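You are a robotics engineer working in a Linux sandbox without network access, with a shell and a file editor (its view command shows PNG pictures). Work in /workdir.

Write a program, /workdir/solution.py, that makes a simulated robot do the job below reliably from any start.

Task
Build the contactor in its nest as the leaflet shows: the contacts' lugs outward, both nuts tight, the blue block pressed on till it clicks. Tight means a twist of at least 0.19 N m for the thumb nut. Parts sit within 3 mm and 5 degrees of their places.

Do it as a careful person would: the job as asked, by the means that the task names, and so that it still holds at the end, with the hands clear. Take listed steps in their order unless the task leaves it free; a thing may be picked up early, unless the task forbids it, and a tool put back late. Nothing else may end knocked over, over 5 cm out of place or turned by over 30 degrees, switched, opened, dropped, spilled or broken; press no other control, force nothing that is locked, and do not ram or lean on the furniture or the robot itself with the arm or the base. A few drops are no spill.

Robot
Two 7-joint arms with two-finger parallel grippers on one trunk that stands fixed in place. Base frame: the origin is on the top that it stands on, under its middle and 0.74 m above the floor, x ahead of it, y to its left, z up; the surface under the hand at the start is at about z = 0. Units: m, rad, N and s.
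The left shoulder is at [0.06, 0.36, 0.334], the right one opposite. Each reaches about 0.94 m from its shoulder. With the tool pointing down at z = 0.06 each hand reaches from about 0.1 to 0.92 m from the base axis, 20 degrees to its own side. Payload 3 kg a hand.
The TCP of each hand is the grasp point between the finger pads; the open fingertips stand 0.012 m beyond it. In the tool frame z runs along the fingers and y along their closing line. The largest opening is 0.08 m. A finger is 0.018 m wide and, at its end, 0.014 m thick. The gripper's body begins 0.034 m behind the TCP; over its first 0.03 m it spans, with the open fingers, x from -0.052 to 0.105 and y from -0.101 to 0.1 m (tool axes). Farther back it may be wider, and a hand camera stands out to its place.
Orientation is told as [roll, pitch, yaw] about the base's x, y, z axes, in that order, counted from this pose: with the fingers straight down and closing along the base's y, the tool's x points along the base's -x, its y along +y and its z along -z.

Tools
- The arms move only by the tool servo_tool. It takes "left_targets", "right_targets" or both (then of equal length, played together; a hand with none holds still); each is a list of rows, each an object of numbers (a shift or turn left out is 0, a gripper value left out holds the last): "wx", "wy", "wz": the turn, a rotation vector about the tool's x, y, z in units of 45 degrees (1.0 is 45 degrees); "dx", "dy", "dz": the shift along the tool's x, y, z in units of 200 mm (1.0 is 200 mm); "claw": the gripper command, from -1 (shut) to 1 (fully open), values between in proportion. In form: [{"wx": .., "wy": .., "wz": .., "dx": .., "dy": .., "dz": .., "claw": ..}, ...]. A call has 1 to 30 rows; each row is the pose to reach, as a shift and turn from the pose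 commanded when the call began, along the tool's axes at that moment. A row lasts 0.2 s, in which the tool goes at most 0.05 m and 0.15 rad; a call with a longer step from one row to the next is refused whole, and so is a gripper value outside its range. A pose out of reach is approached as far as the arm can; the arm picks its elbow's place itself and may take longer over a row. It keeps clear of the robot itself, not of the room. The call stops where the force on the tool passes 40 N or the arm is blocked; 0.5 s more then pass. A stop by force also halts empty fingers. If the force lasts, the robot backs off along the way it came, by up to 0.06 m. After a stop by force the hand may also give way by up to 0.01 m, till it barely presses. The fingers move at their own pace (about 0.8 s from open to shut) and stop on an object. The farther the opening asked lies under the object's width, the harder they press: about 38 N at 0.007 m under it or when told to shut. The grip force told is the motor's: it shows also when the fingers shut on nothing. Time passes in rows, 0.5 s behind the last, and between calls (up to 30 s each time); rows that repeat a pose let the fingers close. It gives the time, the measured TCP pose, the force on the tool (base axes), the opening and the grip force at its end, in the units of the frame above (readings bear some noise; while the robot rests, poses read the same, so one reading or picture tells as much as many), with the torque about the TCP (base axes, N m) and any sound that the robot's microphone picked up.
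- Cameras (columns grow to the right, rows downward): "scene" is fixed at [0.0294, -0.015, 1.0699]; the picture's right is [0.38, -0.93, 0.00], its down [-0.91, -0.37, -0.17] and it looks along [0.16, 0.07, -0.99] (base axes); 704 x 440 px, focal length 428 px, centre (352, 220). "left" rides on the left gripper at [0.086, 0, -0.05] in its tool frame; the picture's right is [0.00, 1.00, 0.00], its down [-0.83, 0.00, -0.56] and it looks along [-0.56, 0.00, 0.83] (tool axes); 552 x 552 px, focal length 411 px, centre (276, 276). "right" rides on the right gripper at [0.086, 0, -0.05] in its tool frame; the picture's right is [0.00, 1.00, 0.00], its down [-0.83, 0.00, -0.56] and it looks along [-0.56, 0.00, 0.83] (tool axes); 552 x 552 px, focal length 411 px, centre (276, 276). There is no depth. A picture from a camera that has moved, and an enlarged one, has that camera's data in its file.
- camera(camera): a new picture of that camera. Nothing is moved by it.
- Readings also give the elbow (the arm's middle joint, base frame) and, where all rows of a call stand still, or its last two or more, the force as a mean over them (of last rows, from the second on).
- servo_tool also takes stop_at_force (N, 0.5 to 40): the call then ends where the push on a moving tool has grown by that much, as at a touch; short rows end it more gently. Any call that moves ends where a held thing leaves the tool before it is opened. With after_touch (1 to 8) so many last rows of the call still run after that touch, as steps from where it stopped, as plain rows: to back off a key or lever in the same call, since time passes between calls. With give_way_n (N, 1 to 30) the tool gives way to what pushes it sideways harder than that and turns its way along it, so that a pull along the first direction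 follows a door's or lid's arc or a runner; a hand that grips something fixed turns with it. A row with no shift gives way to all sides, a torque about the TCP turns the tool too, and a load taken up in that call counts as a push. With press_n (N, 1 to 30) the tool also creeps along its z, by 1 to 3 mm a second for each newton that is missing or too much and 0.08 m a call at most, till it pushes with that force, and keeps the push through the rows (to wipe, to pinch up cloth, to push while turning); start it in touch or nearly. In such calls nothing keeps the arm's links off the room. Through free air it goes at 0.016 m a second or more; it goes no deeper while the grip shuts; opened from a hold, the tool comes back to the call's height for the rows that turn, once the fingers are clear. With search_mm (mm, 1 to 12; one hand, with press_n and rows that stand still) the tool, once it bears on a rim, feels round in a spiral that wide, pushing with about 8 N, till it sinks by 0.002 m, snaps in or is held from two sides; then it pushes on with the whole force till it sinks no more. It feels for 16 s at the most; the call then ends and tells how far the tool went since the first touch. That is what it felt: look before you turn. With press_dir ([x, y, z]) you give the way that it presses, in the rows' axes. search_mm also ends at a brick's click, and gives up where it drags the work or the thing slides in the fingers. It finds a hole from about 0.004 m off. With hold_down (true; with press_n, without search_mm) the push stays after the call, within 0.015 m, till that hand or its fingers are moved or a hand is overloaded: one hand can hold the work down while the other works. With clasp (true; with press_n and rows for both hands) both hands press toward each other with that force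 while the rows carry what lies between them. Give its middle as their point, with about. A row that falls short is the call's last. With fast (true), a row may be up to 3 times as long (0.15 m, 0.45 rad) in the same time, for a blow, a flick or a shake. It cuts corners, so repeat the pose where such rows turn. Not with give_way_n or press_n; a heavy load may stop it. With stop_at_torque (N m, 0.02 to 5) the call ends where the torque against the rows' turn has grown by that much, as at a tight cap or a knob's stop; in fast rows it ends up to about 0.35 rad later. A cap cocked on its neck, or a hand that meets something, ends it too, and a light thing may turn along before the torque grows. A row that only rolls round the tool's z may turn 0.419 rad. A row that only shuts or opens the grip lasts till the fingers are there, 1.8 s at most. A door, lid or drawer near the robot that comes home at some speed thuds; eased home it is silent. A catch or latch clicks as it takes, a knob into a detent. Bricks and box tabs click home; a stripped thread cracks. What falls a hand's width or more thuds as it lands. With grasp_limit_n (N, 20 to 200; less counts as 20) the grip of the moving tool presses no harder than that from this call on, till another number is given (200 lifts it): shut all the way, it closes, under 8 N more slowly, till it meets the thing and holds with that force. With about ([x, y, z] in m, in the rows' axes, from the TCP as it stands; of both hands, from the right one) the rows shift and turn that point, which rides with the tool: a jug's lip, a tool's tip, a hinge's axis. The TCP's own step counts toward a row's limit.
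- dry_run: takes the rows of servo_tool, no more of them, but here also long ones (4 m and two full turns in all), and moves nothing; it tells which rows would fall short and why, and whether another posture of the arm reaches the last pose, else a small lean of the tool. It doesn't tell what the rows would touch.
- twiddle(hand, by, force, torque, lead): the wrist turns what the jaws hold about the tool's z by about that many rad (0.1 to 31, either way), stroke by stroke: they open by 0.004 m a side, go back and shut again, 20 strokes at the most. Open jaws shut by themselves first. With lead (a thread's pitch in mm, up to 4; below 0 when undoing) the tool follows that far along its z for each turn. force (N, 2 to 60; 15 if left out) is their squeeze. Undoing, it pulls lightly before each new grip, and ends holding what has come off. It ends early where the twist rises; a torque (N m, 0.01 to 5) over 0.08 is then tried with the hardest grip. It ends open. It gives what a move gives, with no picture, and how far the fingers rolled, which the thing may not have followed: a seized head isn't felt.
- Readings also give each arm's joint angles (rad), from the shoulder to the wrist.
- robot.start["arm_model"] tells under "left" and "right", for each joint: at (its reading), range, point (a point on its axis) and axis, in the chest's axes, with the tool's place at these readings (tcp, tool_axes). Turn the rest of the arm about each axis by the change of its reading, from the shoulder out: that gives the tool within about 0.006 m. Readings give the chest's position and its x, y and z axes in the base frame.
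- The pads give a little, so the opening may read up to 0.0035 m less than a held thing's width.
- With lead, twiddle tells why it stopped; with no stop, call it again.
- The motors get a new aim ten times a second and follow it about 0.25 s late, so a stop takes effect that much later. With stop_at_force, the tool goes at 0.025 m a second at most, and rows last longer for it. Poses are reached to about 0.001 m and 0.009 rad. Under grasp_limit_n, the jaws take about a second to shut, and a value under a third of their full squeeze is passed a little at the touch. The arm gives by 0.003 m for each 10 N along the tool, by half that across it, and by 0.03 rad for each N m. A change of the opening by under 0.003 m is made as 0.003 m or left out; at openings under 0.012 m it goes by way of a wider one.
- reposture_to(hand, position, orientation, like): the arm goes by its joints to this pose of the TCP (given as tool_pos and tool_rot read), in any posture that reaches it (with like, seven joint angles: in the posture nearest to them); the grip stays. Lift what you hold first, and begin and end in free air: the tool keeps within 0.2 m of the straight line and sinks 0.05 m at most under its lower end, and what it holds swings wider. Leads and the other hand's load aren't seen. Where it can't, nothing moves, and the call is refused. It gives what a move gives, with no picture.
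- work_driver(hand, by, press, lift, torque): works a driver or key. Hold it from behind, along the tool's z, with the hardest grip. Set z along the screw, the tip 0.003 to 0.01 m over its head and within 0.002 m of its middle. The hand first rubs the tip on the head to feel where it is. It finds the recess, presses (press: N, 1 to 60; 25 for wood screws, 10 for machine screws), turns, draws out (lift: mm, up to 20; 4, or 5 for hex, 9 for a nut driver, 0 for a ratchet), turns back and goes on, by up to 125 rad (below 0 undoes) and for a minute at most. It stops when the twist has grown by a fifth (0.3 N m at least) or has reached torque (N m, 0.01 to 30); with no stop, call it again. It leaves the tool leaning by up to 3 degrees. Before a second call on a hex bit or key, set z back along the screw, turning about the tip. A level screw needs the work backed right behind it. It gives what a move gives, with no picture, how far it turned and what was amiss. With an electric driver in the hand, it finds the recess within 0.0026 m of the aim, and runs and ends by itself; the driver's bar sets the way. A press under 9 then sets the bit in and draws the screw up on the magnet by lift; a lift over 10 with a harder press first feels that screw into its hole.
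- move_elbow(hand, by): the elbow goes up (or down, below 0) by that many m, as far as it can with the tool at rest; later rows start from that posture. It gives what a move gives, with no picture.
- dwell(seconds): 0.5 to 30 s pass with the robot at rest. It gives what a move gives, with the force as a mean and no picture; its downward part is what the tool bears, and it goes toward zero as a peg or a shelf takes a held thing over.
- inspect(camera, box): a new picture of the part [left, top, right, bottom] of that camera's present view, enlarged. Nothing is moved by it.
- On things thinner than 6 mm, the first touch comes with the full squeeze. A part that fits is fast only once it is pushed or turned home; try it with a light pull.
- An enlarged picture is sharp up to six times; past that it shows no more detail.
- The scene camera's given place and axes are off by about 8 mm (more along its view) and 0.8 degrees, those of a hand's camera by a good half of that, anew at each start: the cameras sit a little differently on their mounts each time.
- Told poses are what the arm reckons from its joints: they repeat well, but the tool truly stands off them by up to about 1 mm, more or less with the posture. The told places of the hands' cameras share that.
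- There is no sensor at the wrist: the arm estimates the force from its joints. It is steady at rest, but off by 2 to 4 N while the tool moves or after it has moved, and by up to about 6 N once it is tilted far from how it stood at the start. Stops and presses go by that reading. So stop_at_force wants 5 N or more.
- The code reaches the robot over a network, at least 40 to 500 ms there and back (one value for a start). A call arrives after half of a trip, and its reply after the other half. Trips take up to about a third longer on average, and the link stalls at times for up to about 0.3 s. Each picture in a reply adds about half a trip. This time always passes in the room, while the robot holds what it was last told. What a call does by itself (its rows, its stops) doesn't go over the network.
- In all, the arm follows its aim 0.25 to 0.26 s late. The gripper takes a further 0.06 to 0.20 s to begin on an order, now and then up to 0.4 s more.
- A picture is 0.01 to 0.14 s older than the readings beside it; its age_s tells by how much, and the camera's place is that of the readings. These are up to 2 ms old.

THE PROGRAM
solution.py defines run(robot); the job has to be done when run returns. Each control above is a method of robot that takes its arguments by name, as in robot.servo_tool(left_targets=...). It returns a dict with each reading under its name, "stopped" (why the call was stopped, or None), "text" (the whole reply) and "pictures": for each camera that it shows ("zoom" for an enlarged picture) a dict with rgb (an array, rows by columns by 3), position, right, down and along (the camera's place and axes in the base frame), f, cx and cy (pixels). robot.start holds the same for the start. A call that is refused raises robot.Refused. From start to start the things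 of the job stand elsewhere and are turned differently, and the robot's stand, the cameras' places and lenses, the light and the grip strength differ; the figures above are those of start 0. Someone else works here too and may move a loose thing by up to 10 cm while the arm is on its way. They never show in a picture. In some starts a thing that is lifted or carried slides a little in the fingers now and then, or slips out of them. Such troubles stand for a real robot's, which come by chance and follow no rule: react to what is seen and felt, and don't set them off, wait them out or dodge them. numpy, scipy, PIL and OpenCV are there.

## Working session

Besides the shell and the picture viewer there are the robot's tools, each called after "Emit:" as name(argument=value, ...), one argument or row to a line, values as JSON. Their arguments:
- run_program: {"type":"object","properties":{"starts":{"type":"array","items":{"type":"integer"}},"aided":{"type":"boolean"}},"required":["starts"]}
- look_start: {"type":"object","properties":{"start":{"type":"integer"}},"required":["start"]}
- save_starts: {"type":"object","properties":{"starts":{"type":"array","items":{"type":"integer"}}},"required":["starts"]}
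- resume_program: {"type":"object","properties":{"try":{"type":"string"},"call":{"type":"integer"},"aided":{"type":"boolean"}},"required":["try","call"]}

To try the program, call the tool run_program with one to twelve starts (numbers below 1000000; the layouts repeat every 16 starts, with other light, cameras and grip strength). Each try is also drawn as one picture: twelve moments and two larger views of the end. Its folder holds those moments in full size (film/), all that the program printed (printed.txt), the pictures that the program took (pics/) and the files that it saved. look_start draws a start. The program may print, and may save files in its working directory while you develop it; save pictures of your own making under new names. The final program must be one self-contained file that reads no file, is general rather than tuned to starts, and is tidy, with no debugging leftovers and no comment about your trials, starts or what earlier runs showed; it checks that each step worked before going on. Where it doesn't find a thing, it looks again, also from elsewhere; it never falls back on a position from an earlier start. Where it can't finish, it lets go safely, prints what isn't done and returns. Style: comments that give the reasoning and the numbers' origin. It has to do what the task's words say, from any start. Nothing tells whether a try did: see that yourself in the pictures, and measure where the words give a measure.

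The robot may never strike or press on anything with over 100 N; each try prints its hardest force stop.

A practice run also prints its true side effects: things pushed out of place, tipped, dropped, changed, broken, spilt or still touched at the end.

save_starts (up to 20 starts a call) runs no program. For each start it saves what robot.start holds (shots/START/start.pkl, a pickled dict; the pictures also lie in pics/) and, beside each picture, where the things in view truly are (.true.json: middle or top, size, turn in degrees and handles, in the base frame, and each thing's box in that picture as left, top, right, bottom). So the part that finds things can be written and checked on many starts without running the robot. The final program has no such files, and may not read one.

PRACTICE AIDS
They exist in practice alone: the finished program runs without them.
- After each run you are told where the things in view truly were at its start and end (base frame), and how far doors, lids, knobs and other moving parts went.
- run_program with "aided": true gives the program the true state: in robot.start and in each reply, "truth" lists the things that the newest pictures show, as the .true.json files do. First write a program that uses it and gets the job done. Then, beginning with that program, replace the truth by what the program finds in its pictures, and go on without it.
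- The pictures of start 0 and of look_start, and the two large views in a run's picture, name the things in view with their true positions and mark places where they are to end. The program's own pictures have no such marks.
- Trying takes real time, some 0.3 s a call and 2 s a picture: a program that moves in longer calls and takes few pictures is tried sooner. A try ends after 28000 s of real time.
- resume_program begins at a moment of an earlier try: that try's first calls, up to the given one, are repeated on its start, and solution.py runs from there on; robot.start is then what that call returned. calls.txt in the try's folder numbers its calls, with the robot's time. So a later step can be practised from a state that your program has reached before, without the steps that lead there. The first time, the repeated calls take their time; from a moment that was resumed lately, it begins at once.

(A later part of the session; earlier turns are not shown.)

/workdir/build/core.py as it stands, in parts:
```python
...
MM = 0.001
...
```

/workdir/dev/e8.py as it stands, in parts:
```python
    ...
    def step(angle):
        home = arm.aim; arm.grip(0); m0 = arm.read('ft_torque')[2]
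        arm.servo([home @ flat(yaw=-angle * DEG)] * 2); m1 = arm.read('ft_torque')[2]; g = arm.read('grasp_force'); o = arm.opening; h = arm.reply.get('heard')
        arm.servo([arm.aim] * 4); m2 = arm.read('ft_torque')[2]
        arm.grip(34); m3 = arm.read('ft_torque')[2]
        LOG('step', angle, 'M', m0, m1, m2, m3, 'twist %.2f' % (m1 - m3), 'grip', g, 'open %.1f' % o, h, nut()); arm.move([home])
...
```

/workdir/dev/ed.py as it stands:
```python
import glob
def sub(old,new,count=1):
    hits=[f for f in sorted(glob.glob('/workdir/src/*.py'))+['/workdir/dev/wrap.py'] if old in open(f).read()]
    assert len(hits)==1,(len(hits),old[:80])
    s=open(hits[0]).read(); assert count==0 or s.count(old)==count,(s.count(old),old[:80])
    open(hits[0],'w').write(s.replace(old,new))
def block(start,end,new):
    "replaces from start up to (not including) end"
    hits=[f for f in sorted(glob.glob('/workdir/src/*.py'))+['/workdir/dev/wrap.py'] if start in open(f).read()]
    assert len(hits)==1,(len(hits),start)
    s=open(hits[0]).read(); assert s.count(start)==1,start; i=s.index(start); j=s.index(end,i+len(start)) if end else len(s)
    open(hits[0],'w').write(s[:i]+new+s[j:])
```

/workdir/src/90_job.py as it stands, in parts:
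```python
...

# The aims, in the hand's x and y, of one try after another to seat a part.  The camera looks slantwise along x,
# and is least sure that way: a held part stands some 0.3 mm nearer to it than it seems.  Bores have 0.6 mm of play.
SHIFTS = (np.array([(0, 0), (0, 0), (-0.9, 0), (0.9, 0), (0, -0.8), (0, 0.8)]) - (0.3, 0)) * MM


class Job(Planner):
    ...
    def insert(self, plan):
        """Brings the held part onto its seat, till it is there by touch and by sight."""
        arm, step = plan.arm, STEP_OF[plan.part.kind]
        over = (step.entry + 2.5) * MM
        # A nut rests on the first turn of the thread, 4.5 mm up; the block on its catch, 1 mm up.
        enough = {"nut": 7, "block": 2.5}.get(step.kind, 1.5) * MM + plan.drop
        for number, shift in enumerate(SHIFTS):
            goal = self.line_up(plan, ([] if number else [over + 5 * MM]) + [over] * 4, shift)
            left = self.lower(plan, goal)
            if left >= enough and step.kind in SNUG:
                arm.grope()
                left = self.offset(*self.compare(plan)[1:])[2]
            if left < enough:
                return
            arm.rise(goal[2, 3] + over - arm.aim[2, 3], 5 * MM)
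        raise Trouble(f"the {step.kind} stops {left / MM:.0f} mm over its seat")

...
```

```bash
cd /workdir && grep -n "SNUG\|^STEPS\|^Step\|Step(" src/*.py | head -30 && sed -n 420,616p src/90_job.py
```

```text
src/70_plan.py:5:Step = namedtuple("Step", "kind base entry clear seats")
src/70_plan.py:6:STEPS = [
src/70_plan.py:7:    Step("coil", "frame", 34, 48, [(0, 0, 12, 0)]),
src/70_plan.py:8:    Step("spring", "frame", 6, 22, [(0, 0, 39.9, 0)]),
src/70_plan.py:9:    Step("carrier", "frame", 5, 68, [(0, 0, 54.5, 0)]),
src/70_plan.py:10:    Step("rail", "frame", 8, 34, [(0, y, 66, 0) for y in (-30, 30)]),
src/70_plan.py:11:    Step("contact", "rail", 12, 28, [(x, y, 75.9, yaw) for y, yaw in ((-30, 0), (30, 180)) for x in (-30, 0, 30)]),
src/70_plan.py:12:    Step("bridge", "carrier", 11.5, 26, [(x, 0, 82.9, 0) for x in (-30, 0, 30)]),
src/70_plan.py:13:    Step("chute", "frame", 44, 58, [(0, 0, 75.9, 0)]),
src/70_plan.py:14:    Step("nut", "frame", 12, 26, [(x, 0, 107.8, 0) for x in (-58, 58)]),
src/70_plan.py:15:    Step("block", "chute", 7, 24, [(0, 0, 107.8, 0)]),
src/70_plan.py:19:SNUG = ("chute", "nut")         # these have less play on the long studs than the hand's finest step
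src/90_job.py:376:            if left >= enough and step.kind in SNUG:
                return
            if bound:           # it has caught askew
                arm.screw(-4, 0.3, 60)
        raise Trouble("a nut does not run down its stud")

    def tighten(self, plan):
        """Twists with the hardest grip till the wrist has twice felt well over the 0.19 N m asked."""
        felt = 0
        # The pads slip near 0.4 N m; a weak grip may have to do with less than 0.3.
        for torque in (0.3, 0.3, 0.3, 0.3, 0.26, 0.26, 0.26, 0.23, 0.23, 0.23):
            felt += plan.arm.screw(2, torque, 60)
            if felt == 2:
                return
            self.centre_on_nut(plan)
        raise Trouble("a nut does not get tight")

    def fasten(self, plan):
        try:
            self.run_down(plan)
            self.tighten(plan)
        except SETBACKS as trouble:     # a nut that is on its thread cannot be lifted off for a new start
            raise DeadEnd(trouble) from None

    def press(self, plan):
        """Presses the block on till it is heard to click; a push fit takes 30 N at the most."""
        for force in (20, 30):
            if not plan.arm.clicked():
                plan.arm.push(force)
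        if not plan.arm.clicked():
            raise Trouble("the block does not click")

    def check(self, plan, done):
        """Books a part that has left the fingers, if it is seen to sit and nothing else is to be done to it.

        One that hangs higher on its pin, or is not fastened, is loose again.
        """
        arm, kind, perched = plan.arm, plan.part.kind, []
        view = arm.look()
        for roll in (0.6, -1.2, 2, None):
            (sureness, T), *higher = found = self.sitting(plan, view, (0, 3.5, 6, 9, 12))
            perched.append(max(higher if done else found, key=rating_of))
            # The spring's bright wire shows its edges poorly.
            if done and sureness > max(0.45 if kind == "spring" else 0.55, perched[-1][0] - 0.05):
                part = Thing(kind, T)
                part.seat = plan.target
                self.placed.append(part)
                return True
            if roll:
                view = self.look_from(arm, round_about(plan.target[:3, 3], yaw_of(arm.aim) + roll, 0.18)) or arm.look()
        sureness, T = max(perched, key=rating_of)
        if sureness > 0.55:
            self.loose.append(Thing(kind, T))
        return False

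    def build_in(self, plan):
        kind = plan.part.kind
        self.bring(plan)
        plan.arm.sounds.clear()
        self.insert(plan)
        if kind == "nut":
            self.fasten(plan)
        if kind == "block":
            self.press(plan)
        self.let_go(plan)
        if not self.check(plan, True):
            raise (DeadEnd if kind in FASTENED else Trouble)(f"the {kind} is not to be seen sitting in its place")

    # -- the order of work

    def carry_out(self, plan):
        self.plan = plan
        self.misses += 1
        if self.approach(plan):
            self.grasp(plan)
            if plan.drop is None:
                self.set_down(plan)
            else:
                self.build_in(plan)
        else:
            self.failures[plan.arm, plan.grip.T.tobytes()] += 0.3
        self.plan = None

    def put_back(self):
        """Sets the held part down on the nearest free spot."""
        arm, kind, relief = self.plan.arm, self.plan.part.kind, self.relief()
        spots = free_spots(relief, kind, arm.aim[:3, 3], self.shunned)
        rated = ((cost, plan) for cost, _, plan in set_downs(relief, self.plan, spots))
        for plan in cheapest(itertools.islice(rated, 60)):
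            way = relief.route(arm, arm.aim, offer(plan), self.load())
            if way and arm.can([*thinned(way), plan.target @ plan.grip.T]):
                return self.set_down(plan)
        self.park(arm, self.load())     # from its plain posture, the arm may do better at the next try
        raise Trouble(f"there is no spot to set the {kind} down")

    def back_off(self):
        """Takes the hand up clear after a setback; fingers that hold nothing open first."""
        arm = self.plan.arm
        if not self.gripping():
            self.inside = None
            arm.grip(max(arm.opening, release(self.plan.grip)))
        if not attempt(arm.rise, max(0.0, (0.17 if self.at_frame(arm.aim[:3, 3]) else 0.07) - arm.aim[2, 3]), 0.01):
            self.park(arm, self.load())

    def recover(self):
        """Frees the hand after a setback, and finds the part again."""
        plan, arm, place = self.plan, self.plan.arm, self.plan.arm.aim[:3, 3]
        self.failures[arm, plan.grip.T.tobytes()] += 1
        if self.misses:
            self.shunned.append((plan.part.T[:3, 3], 0.07))
        over_seat = self.inside is not None and plan.drop is not None and norm((arm.aim - offer(plan))[:2, 3]) < 0.03
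        self.back_off()
        if self.gripping():
            self.put_back()
        elif not (over_seat and self.check(plan, plan.part.kind not in FASTENED)):
            self.loose = [part for part in self.loose if part is not plan.part]
            self.find_again(plan.part.kind, place)
        self.plan = None

    def next_plan(self, step):
        """The next thing to do toward a step: to build a part in, to fetch one nearer, or to make room."""
        for arm in self.arms:
            swing, _, roll, *_ = np.abs(arm.read("joint angles"))
            if swing > 2 or roll > 1.3:     # the elbow has drifted aside
                self.park(arm)
        vanished, self.vanished = self.vanished, {}
        for kind, place in vanished.items():
            if kind in self.missing():      # wherever it is now, no hand must come down on it
                self.find_again(kind, place)
        if not any(part.kind == step.kind for part in self.loose) and not self.search([step.kind], STATIONS):
            self.find_again(step.kind, self.frame.middle())
        # First to go are parts that lie on others, and those that the contactor will hem in.
        plan = self.freeing_plan([part for part in self.loose if part.propped() and part.kind != step.kind])
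        if not plan and not self.placed:
            plan = first(self.fetch_plan(part, grips) for part in self.loose if self.hemmed_in(part))
        parts = [part for part in self.loose if part.kind == step.kind]
        if not parts:
            raise DeadEnd(f"no further {step.kind} is to be seen")
        parts = [part for part in parts if part.propped()] or parts
        if not plan and self.misses > 2:    # something hinders the way from here, so a part is moved elsewhere
            plan = self.freeing_plan(parts)
        plan = plan or self.seating_plan(parts) or self.freeing_plan(parts)
        if not plan:        # they are looked for anew, in case they were misjudged
            self.loose = [part for part in self.loose if part not in parts]
            self.find_again(step.kind, parts[0].middle())
            raise Trouble(f"no {step.kind} can be taken from where it lies")
        return plan

    def advance(self, step):
        if self.plan:       # the last one was broken off
            self.recover()
        else:
            self.carry_out(self.next_plan(step))

    def add_part(self, step):
        """Works till one more part of this step sits."""
        count, setbacks = len(self.placed), 0
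        for _ in range(40):
            setbacks += not attempt(self.advance, step)
            if len(self.placed) > count:
                return
            if setbacks > 7:
                break
        raise Trouble(f"no further {step.kind} could be built in")

    def work(self):
        if not any(attempt(self.take_stock) for _ in range(3)):
            raise Trouble("the bench could not be surveyed")
        for step in STEPS:
            while self.open_seats(step):
                self.add_part(step)

    def withdraw(self):
        """Leaves nothing in the fingers, and takes both hands clear."""
        if self.plan:
            with suppress(*SETBACKS):
                self.back_off()
                if self.gripping():
                    self.put_back()
        if self.gripping():     # it found no free spot: the part is lowered till it rests, where the hand is
            with suppress(*SETBACKS):
                self.plan.arm.feel(raised(self.plan.arm.aim, -self.plan.arm.aim[2, 3]), 5 * MM)
            with suppress(*SETBACKS):
                self.plan.arm.grip(release(self.plan.grip))
        for arm in self.arms:
            with suppress(*SETBACKS):
                self.park(arm)


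def run(robot):
    job = Job(robot)
    try:
        job.work()
        print("The contactor is built.")
    except Trouble as trouble:
        left = ", ".join(f"{count} x {kind}" for kind, count in job.wanted().items())
        print(f"Not finished: {trouble}.  Not built in: {left}.")
    job.withdraw()
```

```bash
cd /workdir && python3 - <<'EOF'
import sys; sys.path.insert(0,'/workdir/dev')
from ed import *
sub('''# The aims, in the hand's x and y, of one try after another to seat a part.  The camera looks slantwise along x,
# and is least sure that way: a held part stands some 0.3 mm nearer to it than it seems.  Bores have 0.6 mm of play.
SHIFTS = (np.array([(0, 0), (0, 0), (-0.9, 0), (0.9, 0), (0, -0.8), (0, 0.8)]) - (0.3, 0)) * MM
''','''# The aims, in the hand's x and y, of one try after another to seat a part.  Bores have 0.6 mm of play.
SHIFTS = np.array([(0, 0), (0, 0), (-0.9, 0), (0.9, 0), (0, -0.8), (0, 0.8)]) * MM
# The camera looks slantwise along x, and is least sure that way: a small part, whose far edges
# the fingers hide, stands some 0.3 mm nearer to it than it seems.
NEARER = dict.fromkeys(("spring", "contact", "bridge", "nut", "block"), 0.3 * MM)
''')
sub('''        for number, shift in enumerate(SHIFTS):''','''        for number, shift in enumerate(SHIFTS - (NEARER.get(step.kind, 0), 0)):''')
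EOF
grep -n "NEARER" src/*.py; cat dev/build.sh; cat dev/opt.py; grep -n "insert\|SHIFTS" dev/wrap.py
```

```text
src/90_job.py:150:NEARER = dict.fromkeys(("spring", "contact", "bridge", "nut", "block"), 0.3 * MM)
src/90_job.py:375:        for number, shift in enumerate(SHIFTS - (NEARER.get(step.kind, 0), 0)):
#!/bin/bash
# usage: build.sh [extra dev file appended]
cd /workdir
cat src/*.py > build/core.py
cat build/core.py "$@" > solution.py
python3 -m py_compile solution.py && wc -l solution.py
```

Emit:
run_program(
  starts=[83,188,71,135,151,75,84,88,165],
)

```text
start 83: the program ran to its end; ended at 1830 s after 876 calls; force stops 1, the hardest at 40 N; side effects: none; picture: runs/068_start83/film.png
truly, at the start (base frame, m): magnet coil middle [0.516, 0.261, 0.014], turned 5.0 degrees; return spring middle [0.322, 0.117, 0.007], turned -125.0 degrees; contact bridge middle [0.217, -0.407, 0.006], turned -79.0 degrees; contact bridge middle [0.273, -0.227, 0.006], turned 174.0 degrees; contact bridge middle [0.209, -0.256, 0.006], turned -62.0 degrees; terminal rail middle [0.288, 0.267, 0.011], turned -107.0 degrees; fixed contact middle [0.406, -0.108, 0.01], turned -145.0 degrees; fixed contact middle [0.319, -0.189, 0.01], turned 154.0 degrees; fixed contact middle [0.269, -0.351, 0.01], turned 67.0 degrees; terminal rail middle [0.418, 0.19, 0.011], turned -72.0 degrees; fixed contact middle [0.369, -0.369, 0.01], turned 33.0 degrees; fixed contact middle [0.399, -0.26, 0.01], turned -88.0 degrees; fixed contact middle [0.372, -0.196, 0.01], turned 178.0 degrees; thumb nut middle [0.426, -0.448, 0.007], turned 121.0 degrees; thumb nut middle [0.179, -0.056, 0.007], turned 178.0 degrees; auxiliary block middle [0.443, -0.049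, 0.013], turned 107.0 degrees
truly, at the end (base frame, m): contact bridge middle [0.3, -0.079, 0.089], turned -90.0 degrees; contact bridge middle [0.3, -0.02, 0.089], turned -88.0 degrees; terminal rail middle [0.331, -0.049, 0.077], turned -90.0 degrees; fixed contact middle [0.332, -0.02, 0.086], turned 90.0 degrees; fixed contact middle [0.332, -0.079, 0.086], turned 91.0 degrees; fixed contact middle [0.271, -0.079, 0.085], turned -90.0 degrees; terminal rail middle [0.271, -0.049, 0.077], turned -90.0 degrees; fixed contact middle [0.332, -0.049, 0.086], turned 90.0 degrees; fixed contact middle [0.27, -0.049, 0.085], turned -90.0 degrees; fixed contact middle [0.27, -0.02, 0.085], turned -89.0 degrees; arc chute middle [0.301, -0.05, 0.095], turned -90.0 degrees; thumb nut middle [0.3, 0.008, 0.115], turned 52.0 degrees; thumb nut middle [0.3, -0.108, 0.115], turned 108.0 degrees; auxiliary block middle [0.301, -0.05, 0.121], turned 90.0 degrees
Setback: the spring stops 5 mm over its seat
Setback: the bridge stops 11 mm over its seat
BUILT

start 188: the program ran to its end; ended at 1883 s after 821 calls; force stops 0; side effects: none; picture: runs/068_start188/film.png
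truly, at the start (base frame, m): magnet coil middle [0.227, 0.343, 0.014], turned -10.0 degrees; return spring middle [0.387, 0.367, 0.007], turned 37.0 degrees; contact carrier middle [0.26, 0.523, 0.02], turned -18.0 degrees; contact bridge middle [0.213, 0.064, 0.006], turned 38.0 degrees; contact bridge middle [0.374, 0.295, 0.006], turned -130.0 degrees; contact bridge middle [0.01, -0.087, 0.006], turned 167.0 degrees; terminal rail middle [0.282, 0.376, 0.011], turned -88.0 degrees; fixed contact middle [0.46, 0.02, 0.01], turned -51.0 degrees; fixed contact middle [0.177, 0.175, 0.01], turned -124.0 degrees; fixed contact middle [0.318, -0.104, 0.01], turned 69.0 degrees; terminal rail middle [0.382, 0.508, 0.011], turned 120.0 degrees; fixed contact middle [0.354, -0.16, 0.01], turned -83.0 degrees; fixed contact middle [0.138, -0.114, 0.01], turned -101.0 degrees; fixed contact middle [0.415, -0.076, 0.01], turned 153.0 degrees; arc chute middle [0.461, 0.279, 0.02], turned 92.0 degrees; thumb nut middle [0.116, -0.009, 0.007], turned -88.0 degrees
truly, at the end (base frame, m): terminal rail middle [0.27, 0.15, 0.077], turned -90.0 degrees; fixed contact middle [0.27, 0.121, 0.086], turned -91.0 degrees; fixed contact middle [0.33, 0.121, 0.085], turned 90.0 degrees; fixed contact middle [0.33, 0.18, 0.085], turned 88.0 degrees; terminal rail middle [0.33, 0.15, 0.077], turned 90.0 degrees; fixed contact middle [0.27, 0.151, 0.086], turned -89.0 degrees; fixed contact middle [0.269, 0.18, 0.086], turned -90.0 degrees; fixed contact middle [0.331, 0.151, 0.085], turned 90.0 degrees; arc chute middle [0.3, 0.151, 0.095], turned 90.0 degrees; thumb nut middle [0.3, 0.092, 0.115], turned -153.0 degrees; thumb nut middle [0.3, 0.208, 0.115], turned -142.0 degrees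; auxiliary block middle [0.3, 0.151, 0.121], turned -90.0 degrees
BUILT

start 71: the program ran to its end; ended at 1675 s after 806 calls; force stops 0; side effects: none; picture: runs/068_start71/film.png
truly, at the start (base frame, m): magnet coil middle [0.29, 0.213, 0.014], turned 29.0 degrees; return spring middle [0.144, 0.272, 0.007], turned 133.0 degrees; contact carrier middle [0.138, 0.17, 0.02], turned 20.0 degrees; contact bridge middle [0.191, -0.173, 0.006], turned 18.0 degrees; contact bridge middle [0.459, -0.131, 0.006], turned -51.0 degrees; contact bridge middle [0.444, 0.089, 0.006], turned 93.0 degrees; terminal rail middle [0.262, 0.373, 0.011], turned -90.0 degrees; fixed contact middle [0.201, -0.01, 0.01], turned -168.0 degrees; fixed contact middle [0.507, -0.352, 0.01], turned -89.0 degrees; fixed contact middle [0.445, 0.017, 0.01], turned -165.0 degrees; terminal rail middle [0.416, 0.394, 0.011], turned -160.0 degrees; fixed contact middle [0.387, -0.165, 0.01], turned 0.0 degrees; fixed contact middle [0.384, 0.069, 0.01], turned 1.0 degrees; fixed contact middle [0.15, 0.097, 0.01], turned 130.0 degrees; arc chute middle [0.439, 0.185, 0.02], turned -78.0 degrees; thumb nut middle [0.213, -0.102, 0.007], turned -96.0 degrees
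truly, at the end (base frame, m): contact bridge middle [0.299, 0.08, 0.089], turned -90.0 degrees; terminal rail middle [0.27, 0.051, 0.077], turned -90.0 degrees; fixed contact middle [0.269, 0.021, 0.086], turned -90.0 degrees; fixed contact middle [0.27, 0.051, 0.086], turned -90.0 degrees; fixed contact middle [0.33, 0.02, 0.085], turned 91.0 degrees; terminal rail middle [0.33, 0.05, 0.077], turned -90.0 degrees; fixed contact middle [0.33, 0.05, 0.085], turned 90.0 degrees; fixed contact middle [0.27, 0.081, 0.086], turned -89.0 degrees; fixed contact middle [0.33, 0.08, 0.085], turned 89.0 degrees; arc chute middle [0.3, 0.05, 0.095], turned -90.0 degrees; thumb nut middle [0.3, 0.108, 0.115], turned -165.0 degrees; thumb nut middle [0.3, -0.008, 0.115], turned -15.0 degrees; auxiliary block middle [0.3, 0.05, 0.121], turned 91.0 degrees
BUILT

start 135: the program ran to its end; ended at 1669 s after 936 calls; force stops 0; side effects: none; picture: runs/068_start135/film.png
truly, at the start (base frame, m): magnet coil middle [0.29, 0.213, 0.014], turned 29.0 degrees; return spring middle [0.144, 0.272, 0.007], turned 133.0 degrees; contact carrier middle [0.138, 0.17, 0.02], turned 20.0 degrees; contact bridge middle [0.191, -0.173, 0.006], turned 18.0 degrees; contact bridge middle [0.459, -0.131, 0.006], turned -51.0 degrees; contact bridge middle [0.444, 0.089, 0.006], turned 93.0 degrees; terminal rail middle [0.262, 0.373, 0.011], turned -90.0 degrees; fixed contact middle [0.201, -0.01, 0.01], turned -168.0 degrees; fixed contact middle [0.507, -0.352, 0.01], turned -89.0 degrees; fixed contact middle [0.445, 0.017, 0.01], turned -165.0 degrees; terminal rail middle [0.416, 0.394, 0.011], turned -160.0 degrees; fixed contact middle [0.387, -0.165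, 0.01], turned 0.0 degrees; fixed contact middle [0.384, 0.069, 0.01], turned 1.0 degrees; fixed contact middle [0.15, 0.097, 0.01], turned 130.0 degrees; arc chute middle [0.439, 0.185, 0.02], turned -78.0 degrees; thumb nut middle [0.213, -0.102, 0.007], turned -96.0 degrees
truly, at the end (base frame, m): contact bridge middle [0.3, 0.05, 0.089], turned -90.0 degrees; terminal rail middle [0.27, 0.05, 0.077], turned -90.0 degrees; fixed contact middle [0.331, 0.051, 0.085], turned 89.0 degrees; fixed contact middle [0.269, 0.05, 0.086], turned -90.0 degrees; fixed contact middle [0.331, 0.021, 0.085], turned 90.0 degrees; terminal rail middle [0.33, 0.051, 0.077], turned -90.0 degrees; fixed contact middle [0.269, 0.08, 0.086], turned -89.0 degrees; fixed contact middle [0.269, 0.021, 0.086], turned -90.0 degrees; fixed contact middle [0.331, 0.081, 0.085], turned 89.0 degrees; arc chute middle [0.3, 0.05, 0.095], turned -90.0 degrees; thumb nut middle [0.3, 0.108, 0.115], turned -155.0 degrees; thumb nut middle [0.3, -0.008, 0.115], turned 0.0 degrees; auxiliary block middle [0.3, 0.05, 0.121], turned 90.0 degrees
Setback: the left arm stopped on its way: stopped in row 4 (left hand): the held thing left the tool; the commanded pose is now the measured one
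Setback: the left arm stopped on its way: stopped in row 4 (left hand): the held thing left the tool; the commanded pose is now the measured one
Setback: the right arm stopped on its way: stopped in row 9 (right hand): the held thing left the tool; the commanded pose is now the measured one
Setback: the left arm stopped on its way: stopped in row 4 (left hand): the held thing left the tool; the commanded pose is now the measured one
BUILT

start 151: the program ran to its end; ended at 1765 s after 1172 calls; force stops 0; side effects: none; picture: runs/068_start151/film.png
truly, at the start (base frame, m): magnet coil middle [0.29, 0.213, 0.014], turned 29.0 degrees; return spring middle [0.144, 0.272, 0.007], turned 133.0 degrees; contact carrier middle [0.138, 0.17, 0.02], turned 20.0 degrees; contact bridge middle [0.191, -0.173, 0.006], turned 18.0 degrees; contact bridge middle [0.459, -0.131, 0.006], turned -51.0 degrees; contact bridge middle [0.444, 0.089, 0.006], turned 93.0 degrees; terminal rail middle [0.262, 0.373, 0.011], turned -90.0 degrees; fixed contact middle [0.201, -0.01, 0.01], turned -168.0 degrees; fixed contact middle [0.507, -0.352, 0.01], turned -89.0 degrees; fixed contact middle [0.445, 0.017, 0.01], turned -165.0 degrees; terminal rail middle [0.416, 0.394, 0.011], turned -160.0 degrees; fixed contact middle [0.387, -0.165, 0.01], turned 0.0 degrees; fixed contact middle [0.384, 0.069, 0.01], turned 1.0 degrees; fixed contact middle [0.15, 0.097, 0.01], turned 130.0 degrees; arc chute middle [0.439, 0.185, 0.02], turned -78.0 degrees; thumb nut middle [0.213, -0.102, 0.007], turned -96.0 degrees
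truly, at the end (base frame, m): contact carrier middle [0.301, 0.051, 0.074], turned 90.0 degrees; contact bridge middle [0.301, 0.081, 0.089], turned 89.0 degrees; contact bridge middle [0.3, 0.051, 0.089], turned -90.0 degrees; contact bridge middle [0.3, 0.02, 0.089], turned 89.0 degrees; terminal rail middle [0.271, 0.05, 0.077], turned -90.0 degrees; fixed contact middle [0.27, 0.021, 0.086], turned -91.0 degrees; fixed contact middle [0.27, 0.05, 0.086], turned -92.0 degrees; fixed contact middle [0.331, 0.02, 0.086], turned 90.0 degrees; terminal rail middle [0.33, 0.049, 0.077], turned -90.0 degrees; fixed contact middle [0.269, 0.08, 0.086], turned -90.0 degrees; fixed contact middle [0.332, 0.049, 0.086], turned 90.0 degrees; fixed contact middle [0.331, 0.079, 0.086], turned 90.0 degrees; arc chute middle [0.398, 0.257, 0.02], turned -89.0 degrees; thumb nut middle [0.213, -0.102, 0.007], turned -96.0 degrees; thumb nut middle [0.394, -0.074, 0.007], turned 47.0 degrees; auxiliary block middle [0.232, -0.335, 0.013], turned 68.0 degrees
Setback: the left arm stopped on its way: stopped in row 9 (left hand): the held thing left the tool; the commanded pose is now the measured one
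Setback: the fingers closed to 0.0 mm on the rail
Setback: the right arm stopped on its way: stopped in row 10 (right hand): the held thing left the tool; the commanded pose is now the measured one
Setback: the left arm stopped on its way: stopped in row 10 (left hand): the held thing left the tool; the commanded pose is now the measured one
Setback: the fingers closed to 0.0 mm on the chute
Setback: the fingers closed to 0.0 mm on the chute
Setback: the fingers closed to 0.0 mm on the chute
Setback: the fingers closed to 0.0 mm on the chute
Setback: the fingers closed to 0.0 mm on the chute
Setback: the fingers closed to 0.0 mm on the chute
Setback: the fingers closed to 0.0 mm on the chute
NOT FINISHED no further chute could be built in

start 75: the program ran to its end; ended at 1424 s after 730 calls; force stops 0; side effects: none; picture: runs/068_start75/film.png
truly, at the start (base frame, m): magnet coil middle [0.476, 0.292, 0.014], turned 36.0 degrees; return spring middle [0.397, -0.068, 0.007], turned -177.0 degrees; contact carrier middle [0.391, 0.334, 0.02], turned 71.0 degrees; contact bridge middle [0.213, -0.179, 0.006], turned -129.0 degrees; contact bridge middle [0.207, -0.283, 0.006], turned 57.0 degrees; contact bridge middle [0.298, -0.263, 0.006], turned -151.0 degrees; terminal rail middle [0.267, 0.204, 0.011], turned 67.0 degrees; fixed contact middle [0.399, -0.379, 0.01], turned 137.0 degrees; fixed contact middle [0.438, -0.278, 0.01], turned 97.0 degrees; fixed contact middle [0.113, 0.035, 0.01], turned -104.0 degrees; terminal rail middle [0.076, 0.225, 0.011], turned 6.0 degrees; fixed contact middle [0.125, -0.042, 0.01], turned 26.0 degrees; fixed contact middle [0.274, -0.192, 0.01], turned -162.0 degrees; fixed contact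 middle [0.17, -0.031, 0.01], turned -176.0 degrees; arc chute middle [0.39, 0.109, 0.02], turned -123.0 degrees; thumb nut middle [0.256, -0.448, 0.007], turned 113.0 degrees
truly, at the end (base frame, m): contact bridge middle [0.25, 0.0, 0.089], turned -91.0 degrees; terminal rail middle [0.28, 0.0, 0.077], turned 90.0 degrees; fixed contact middle [0.281, 0.001, 0.086], turned 89.0 degrees; fixed contact middle [0.281, 0.031, 0.086], turned 89.0 degrees; fixed contact middle [0.22, -0.029, 0.085], turned -91.0 degrees; terminal rail middle [0.22, 0.001, 0.077], turned 90.0 degrees; fixed contact middle [0.28, -0.029, 0.086], turned 90.0 degrees; fixed contact middle [0.22, 0.001, 0.085], turned -90.0 degrees; fixed contact middle [0.219, 0.03, 0.085], turned -89.0 degrees; arc chute middle [0.249, 0.0, 0.095], turned -90.0 degrees; thumb nut middle [0.25, 0.058, 0.115], turned 68.0 degrees; thumb nut middle [0.25, -0.058, 0.115], turned -1.0 degrees; auxiliary block middle [0.249, 0.0, 0.121], turned 89.0 degrees
BUILT

start 84: the program ran to its end; ended at 1308 s after 674 calls; force stops 0; side effects: none; picture: runs/068_start84/film.png
truly, at the start (base frame, m): magnet coil middle [0.458, 0.103, 0.014], turned -66.0 degrees; return spring middle [0.426, 0.015, 0.007], turned -73.0 degrees; contact carrier middle [0.26, 0.304, 0.02], turned -75.0 degrees; contact bridge middle [0.224, -0.189, 0.006], turned 115.0 degrees; contact bridge middle [0.246, -0.261, 0.006], turned 107.0 degrees; contact bridge middle [0.404, -0.061, 0.006], turned -109.0 degrees; terminal rail middle [0.055, 0.173, 0.011], turned -83.0 degrees; fixed contact middle [0.191, -0.314, 0.01], turned -128.0 degrees; fixed contact middle [0.474, -0.121, 0.01], turned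 -88.0 degrees; fixed contact middle [0.31, -0.106, 0.01], turned 130.0 degrees; terminal rail middle [0.216, 0.421, 0.011], turned -31.0 degrees; fixed contact middle [0.145, -0.084, 0.01], turned -143.0 degrees; fixed contact middle [0.132, 0.039, 0.01], turned 147.0 degrees; fixed contact middle [0.472, -0.057, 0.01], turned 45.0 degrees; arc chute middle [0.391, 0.371, 0.02], turned -156.0 degrees; thumb nut middle [0.086, -0.197, 0.007], turned -88.0 degrees
truly, at the end (base frame, m): contact bridge middle [0.3, 0.07, 0.089], turned -90.0 degrees; terminal rail middle [0.33, 0.099, 0.077], turned -90.0 degrees; fixed contact middle [0.331, 0.129, 0.086], turned 89.0 degrees; fixed contact middle [0.269, 0.1, 0.085], turned -89.0 degrees; fixed contact middle [0.331, 0.069, 0.086], turned 89.0 degrees; terminal rail middle [0.27, 0.1, 0.077], turned 90.0 degrees; fixed contact middle [0.27, 0.07, 0.085], turned -90.0 degrees; fixed contact middle [0.331, 0.099, 0.086], turned 90.0 degrees; fixed contact middle [0.269, 0.13, 0.086], turned -90.0 degrees; arc chute middle [0.3, 0.099, 0.095], turned -90.0 degrees; thumb nut middle [0.3, 0.158, 0.118], turned 172.0 degrees; thumb nut middle [0.3, 0.042, 0.115], turned 156.0 degrees; auxiliary block middle [0.147, -0.165, 0.013], turned -30.0 degrees
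NOT FINISHED the left arm stopped on its way: stopped in row 1 (left hand): the arm was blocked (arm near the robot's body); the commanded pose is now the measured one

start 88: the program ran to its end; ended at 1292 s after 697 calls; force stops 0; side effects: none; picture: runs/068_start88/film.png
truly, at the start (base frame, m): magnet coil middle [0.24, 0.226, 0.014], turned 10.0 degrees; return spring middle [0.206, -0.013, 0.007], turned -52.0 degrees; contact carrier middle [0.181, 0.353, 0.02], turned 121.0 degrees; contact bridge middle [0.147, -0.234, 0.006], turned 26.0 degrees; contact bridge middle [0.074, -0.091, 0.006], turned -77.0 degrees; contact bridge middle [0.442, 0.017, 0.006], turned 85.0 degrees; terminal rail middle [0.382, 0.329, 0.011], turned 171.0 degrees; fixed contact middle [0.438, 0.1, 0.01], turned -179.0 degrees; fixed contact middle [0.198, -0.098, 0.01], turned -150.0 degrees; fixed contact middle [0.194, 0.149, 0.01], turned 19.0 degrees; terminal rail middle [0.442, 0.454, 0.011], turned 69.0 degrees; fixed contact middle [0.418, -0.105, 0.01], turned 13.0 degrees; fixed contact middle [0.493, -0.179, 0.01], turned -48.0 degrees; fixed contact middle [0.31, -0.126, 0.01], turned 110.0 degrees; arc chute middle [0.403, 0.228, 0.02], turned 156.0 degrees; thumb nut middle [0.385, -0.358, 0.007], turned -79.0 degrees
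truly, at the end (base frame, m): terminal rail middle [0.27, 0.05, 0.077], turned 90.0 degrees; fixed contact middle [0.33, 0.079, 0.085], turned 89.0 degrees; fixed contact middle [0.269, 0.05, 0.086], turned -91.0 degrees; fixed contact middle [0.33, 0.019, 0.085], turned 89.0 degrees; terminal rail middle [0.33, 0.05, 0.077], turned 90.0 degrees; fixed contact middle [0.269, 0.02, 0.086], turned -91.0 degrees; fixed contact middle [0.269, 0.08, 0.086], turned -90.0 degrees; fixed contact middle [0.331, 0.049, 0.085], turned 89.0 degrees; arc chute middle [0.299, 0.051, 0.095], turned 90.0 degrees; thumb nut middle [0.3, 0.108, 0.115], turned -147.0 degrees; thumb nut middle [0.3, -0.008, 0.115], turned 151.0 degrees; auxiliary block middle [0.3, 0.051, 0.121], turned 90.0 degrees
BUILT

start 165: the program ran to its end; ended at 1804 s after 913 calls; force stops 0; side effects: none; picture: runs/068_start165/film.png
truly, at the start (base frame, m): return spring middle [0.106, -0.236, 0.007], turned -95.0 degrees; contact carrier middle [0.11, 0.067, 0.02], turned -51.0 degrees; contact bridge middle [0.228, -0.349, 0.006], turned -150.0 degrees; contact bridge middle [0.3, -0.472, 0.006], turned 73.0 degrees; contact bridge middle [0.403, -0.252, 0.006], turned -21.0 degrees; terminal rail middle [0.173, -0.035, 0.011], turned 153.0 degrees; fixed contact middle [0.396, -0.467, 0.01], turned -98.0 degrees; fixed contact middle [0.42, -0.531, 0.01], turned -161.0 degrees; fixed contact middle [0.353, -0.135, 0.01], turned -39.0 degrees; terminal rail middle [0.29, 0.11, 0.011], turned 82.0 degrees; fixed contact middle [0.161, -0.159, 0.01], turned -177.0 degrees; fixed contact middle [0.372, -0.59, 0.01], turned -96.0 degrees; fixed contact middle [0.243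, -0.66, 0.01], turned 42.0 degrees; arc chute middle [0.353, -0.072, 0.02], turned -180.0 degrees; thumb nut middle [0.23, -0.509, 0.007], turned 107.0 degrees; thumb nut middle [0.408, -0.322, 0.007], turned -86.0 degrees
truly, at the end (base frame, m): magnet coil middle [0.25, -0.201, 0.026], turned 90.0 degrees; contact bridge middle [0.249, -0.231, 0.089], turned -90.0 degrees; contact bridge middle [0.25, -0.171, 0.089], turned 90.0 degrees; contact bridge middle [0.249, -0.201, 0.089], turned -90.0 degrees; terminal rail middle [0.22, -0.201, 0.077], turned 90.0 degrees; fixed contact middle [0.28, -0.2, 0.085], turned 90.0 degrees; fixed contact middle [0.28, -0.229, 0.085], turned 91.0 degrees; fixed contact middle [0.219, -0.171, 0.086], turned -90.0 degrees; terminal rail middle [0.28, -0.2, 0.077], turned 90.0 degrees; fixed contact middle [0.28, -0.17, 0.085], turned 90.0 degrees; fixed contact middle [0.219, -0.201, 0.086], turned -91.0 degrees; fixed contact middle [0.218, -0.23, 0.086], turned -91.0 degrees; arc chute middle [0.249, -0.201, 0.095], turned -90.0 degrees; thumb nut middle [0.25, -0.258, 0.115], turned 83.0 degrees; thumb nut middle [0.25, -0.142, 0.115], turned -170.0 degrees; auxiliary block middle [0.249, -0.201, 0.121], turned -90.0 degrees
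BUILT
```

```bash
cd /workdir; ls runs/068_start151 | head -20; grep -n "chute" runs/068_start151/dev.log | head -60; echo ------; tail -30 runs/068_start84/dev.log; tail -25 runs/068_start84/calls.txt
```

```text
calls.txt
dev.log
film
film.png
pics
printed.txt
rec.pkl
solution.py
state
7:  63 stock leaflet (604,-25,-0) 93d missing {} 18 [('contact', '(387,-163,-0) 0d'), ('block', '(228,-336,-0) 68d'), ('contact', '(200,-12,-0) -169d'), ('nut', '(213,-102,-0) -0d'), ('nut', '(394,-73,-0) 0d'), ('contact', '(445,17,0) -165d'), ('contact', '(384,71,-0) 0d'), ('contact', '(506,-354,0) -88d'), ('bridge', '(191,-172,-0) 18d'), ('contact', '(148,96,0) 130d'), ('rail', '(262,373,0) 90d'), ('carrier', '(138,171,0) 20d'), ('rail', '(417,394,-0) 20d'), ('coil', '(291,214,-0) 29d'), ('bridge', '(457,-133,-0) 129d'), ('bridge', '(444,89,-0) 92d'), ('spring', '(143,272,0) 0d'), ('chute', '(440,185,0) 101d')]
19: 102 PICK chute left (440,185,0) 101d w 49.9 hand (429,239,27) 101d -> MAT (480,280,0) 90d drop None rest 0 0
20: 105    not sighted chute pic 37
361: 697 PICK chute left (481,279,0) 90d w 49.9 hand (481,279,34) 90d -> (0,0,76) 0d drop 0.0 rest 0 0
366: 727    HUNT chute [301.  50.  97.] sup 0.35 (454,106,62) -39d tilt 114 rest 1 slant 63 pics [207, 208, 209] cpu 28
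367: 736    HUNT chute [301.  50.  50.] sup 0.20 (375,89,70) 127d tilt 62 rest 1 slant 49 pics [210, 211, 212] cpu 28
368: 806    new chute (469,106,0) 105d rest 0 pic 252
369: 815    HUNT chute [469. 106.  19.] sup 0.26 (465,106,42) 108d tilt 151 rest 1 slant 61 pics [253, 254, 255] cpu 30
371: 817 PICK chute left (469,106,0) 105d w 22 hand (469,106,46) -165d -> MAT (460,300,0) 90d drop None rest 0 0
372: 821    reconsider chute rest 0 pic 256
373: 821    not sighted chute pic 256
374: 824    reconsider chute rest 0 pic 257
375: 824    not sighted chute pic 257
376: 830 >> Setback: the fingers closed to 0.0 mm on the chute
378: 841    new chute (469,109,-0) 105d rest 0 pic 263
379: 850    HUNT chute [469. 109.  19.] sup 0.30 (465,106,39) 106d tilt 152 rest 1 slant 62 pics [264, 265, 266] cpu 29
381: 855 PICK chute right (469,109,-0) 105d w 22 hand (469,109,46) -165d -> MAT (400,260,0) 90d drop None rest 0 0
382: 859    reconsider chute rest 0 pic 267
383: 859    not sighted chute pic 267
384: 862    reconsider chute rest 0 pic 268
385: 862    not sighted chute pic 268
386: 868 >> Setback: the fingers closed to 0.0 mm on the chute
388: 884    new chute (469,109,-0) 105d rest 0 pic 274
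389: 893    HUNT chute [469. 109.  19.] sup 0.35 (464,106,42) 106d tilt 155 rest 1 slant 65 pics [275, 276, 277] cpu 29
391: 895 PICK chute left (469,109,-0) 105d w 22 hand (469,109,46) -165d -> MAT (460,300,0) 90d drop None rest 0 0
392: 899    reconsider chute rest 0 pic 278
393: 899    not sighted chute pic 278
394: 902    reconsider chute rest 0 pic 279
395: 902    not sighted chute pic 279
396: 908 >> Setback: the fingers closed to 0.0 mm on the chute
398: 919    new chute (469,109,-0) 105d rest 0 pic 285
399: 928    HUNT chute [469. 109.  19.] sup 0.26 (466,105,37) 109d tilt 150 rest 1 slant 61 pics [286, 287, 288] cpu 29
401: 930 PICK chute left (469,109,-0) 105d w 49.9 hand (453,167,30) -75d tilt 40 -> MAT (460,300,0) 90d drop None rest 0 0
402: 934    reconsider chute rest 0 pic 289
403: 934    not sighted chute pic 289
404: 938    reconsider chute rest 0 pic 290
405: 938    not sighted chute pic 290
408: 956 PICK chute left (460,300,0) 90d w 49.9 hand (460,300,34) 90d -> (0,0,76) -0d drop 0.0 rest 0 0
409: 960    reconsider chute rest 0 pic 295
410: 960    not sighted chute pic 295
411: 963    reconsider chute rest 0 pic 296
412: 963    not sighted chute pic 296
413: 969 >> Setback: the fingers closed to 0.0 mm on the chute
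415: 980    new chute (460,297,-0) 89d rest 0 pic 302
417: 984 PICK chute right (460,297,-0) 89d w 49.9 hand (460,297,34) -91d -> (0,0,76) -0d drop 0.0 rest 0 0
421: 989    reconsider chute rest 0 pic 303
422: 989    not sighted chute pic 303
423: 992    reconsider chute rest 0 pic 304
424: 992    not sighted chute pic 304
425: 998 >> Setback: the fingers closed to 0.0 mm on the chute
427:1021    HUNT chute [460. 297.  15.] sup 0.16 (460,288,-8) 88d tilt 14 rest 0 slant 14 pics [311, 312, 313] cpu 28
428:1030    HUNT chute [301. 130.  15.] sup -0.18 (306,112,27) 175d tilt 100 rest 1 slant 47 pics [314, 315, 316] cpu 30
429:1098    new chute (459,300,0) 89d rest 0 pic 356
431:1099 PICK chute left (459,300,0) 89d w 49.9 hand (459,300,34) -91d -> (0,0,76) 180d drop 0.0 rest 0 0
432:1102    reconsider chute rest 0 pic 357
433:1102    not sighted chute pic 357
434:1105    reconsider chute rest 0 pic 358
435:1111 >> Setback: the fingers closed to 0.0 mm on the chute
437:1122    new chute (460,300,-0) 89d rest 0 pic 364
439:1124 PICK chute left (460,300,-0) 89d w 49.9 hand (459,245,27) 89d -> MAT (400,260,0) 90d drop None rest 0 0
------
 630    NEAR left est 0.157 true 0.253 0.231 wz 0.24 (86,-196,60) 60d tilt 15 [0.974, 0.546, 0.457, 2.304, -0.354, 0.154, -0.396]
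 633    held -0.4 0.2 0.9 -0.3 -0.0 0.0 sup 0.89 open 23.4 pic 181
 639 checkpoint cpu 102
 640 PICK nut left (160,-79,0) -30d w 24.4 hand (160,-79,18) -30d -> (58,0,108) -120d drop 0.0 rest 0 0
 647    took 0.9 0.1 1.2 0.0 0.1 0.0 z 1.2 sup 0.95 open 24.2 pic 184
 651    held 0.7 0.1 1.3 0.0 0.0 0.0 sup 0.80 open 24.2 pic 185
 651       off 2.0 -0.6 26.0 -0.1 -0.3 -0.1 frame sup 0.72 F [-1.8, 0.1, 4.2]
 653    held 0.7 0.1 1.3 0.0 0.0 0.0 sup 0.82 open 24.2 pic 186
 653       off -0.9 0.4 19.4 0.3 -0.2 -0.0 frame sup 0.78 F [-0.9, -0.8, 3.5]
 655    held 0.7 0.1 1.3 0.0 0.0 0.0 sup 0.82 open 24.2 pic 187
 655       off -0.7 -0.5 15.2 0.1 0.3 0.0 frame sup 0.81 F [-1.3, 0.2, 2.3]
 656    [servo_tool stopped: stopped in row 9 (left hand): the force on the tool changed by as much as was asked; the c]
 657    held 0.7 0.1 1.3 0.0 -0.0 -0.0 sup 0.84 open 24.2 pic 188
 657       off -0.4 -0.0 4.7 0.1 0.2 -0.1 frame sup 0.81 F [-3.2, 0.0, 5.1]
 657    left 4.7
 658    [twiddle stopped: the arm was blocked (arm near the robot's body); the commanded pose is now the measured on]
 658    screw (31, 0.08, 15) False 5.952 z 132.9
 659    SITS nut 0.4 0.5 4.6 0.0 -0.3 -0.0 sup 0.25 0.27 0.84 0.92 0.98 0.99 0.96 pic 189
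 661    [twiddle stopped: the arm was blocked (arm near the robot's body); the commanded pose is now the measured on]
 661    screw (31, 0.08, 15) False 2.793 z 132.2
 662    SITS nut 0.0 0.4 4.1 -0.2 -0.2 -0.0 sup 0.31 0.33 0.89 0.92 0.98 0.98 0.90 pic 190
 664    [twiddle stopped: the arm was blocked (arm near the robot's body); the commanded pose is now the measured on]
 664    screw (31, 0.08, 15) False 2.81 z 131.7
 665    SITS nut 0.1 1.1 4.2 0.3 0.0 -0.0 sup 0.32 0.38 0.88 0.92 0.97 0.98 0.37 pic 191
 667    [twiddle stopped: the arm was blocked (arm near the robot's body); the commanded pose is now the measured on]
 667    screw (31, 0.08, 15) False 2.81 z 132.0
 668    SITS nut -0.4 1.3 4.1 0.3 0.2 -0.0 sup 0.33 0.71 0.83 0.92 0.94 0.94 0.34 pic 192
 669    [servo_tool stopped: stopped in row 1 (left hand): the arm was blocked (arm near the robot's body); the command]
 669 >> NOT FINISHED the left arm stopped on its way: stopped in row 1 (left hand): the arm was blocked (arm near the robot's body); the commanded pose is now the measured one
 674 END real 1204 cpu 108
650 1165.7 s servo_tool
651 1165.9 s camera
652 1167.8 s servo_tool
653 1168.0 s camera
654 1169.7 s servo_tool
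655 1169.9 s camera
656 1172.9 s servo_tool
657 1173.2 s camera
658 1212.8 s twiddle
659 1213.0 s camera
660 1215.3 s servo_tool
661 1233.2 s twiddle
662 1233.4 s camera
663 1235.8 s servo_tool
664 1262.7 s twiddle
665 1262.9 s camera
666 1265.2 s servo_tool
667 1292.6 s twiddle
668 1293.0 s camera
669 1294.7 s servo_tool
670 1295.6 s servo_tool
671 1297.4 s servo_tool
672 1297.6 s dry_run
673 1302.8 s servo_tool
674 1308.1 s reposture_to
```

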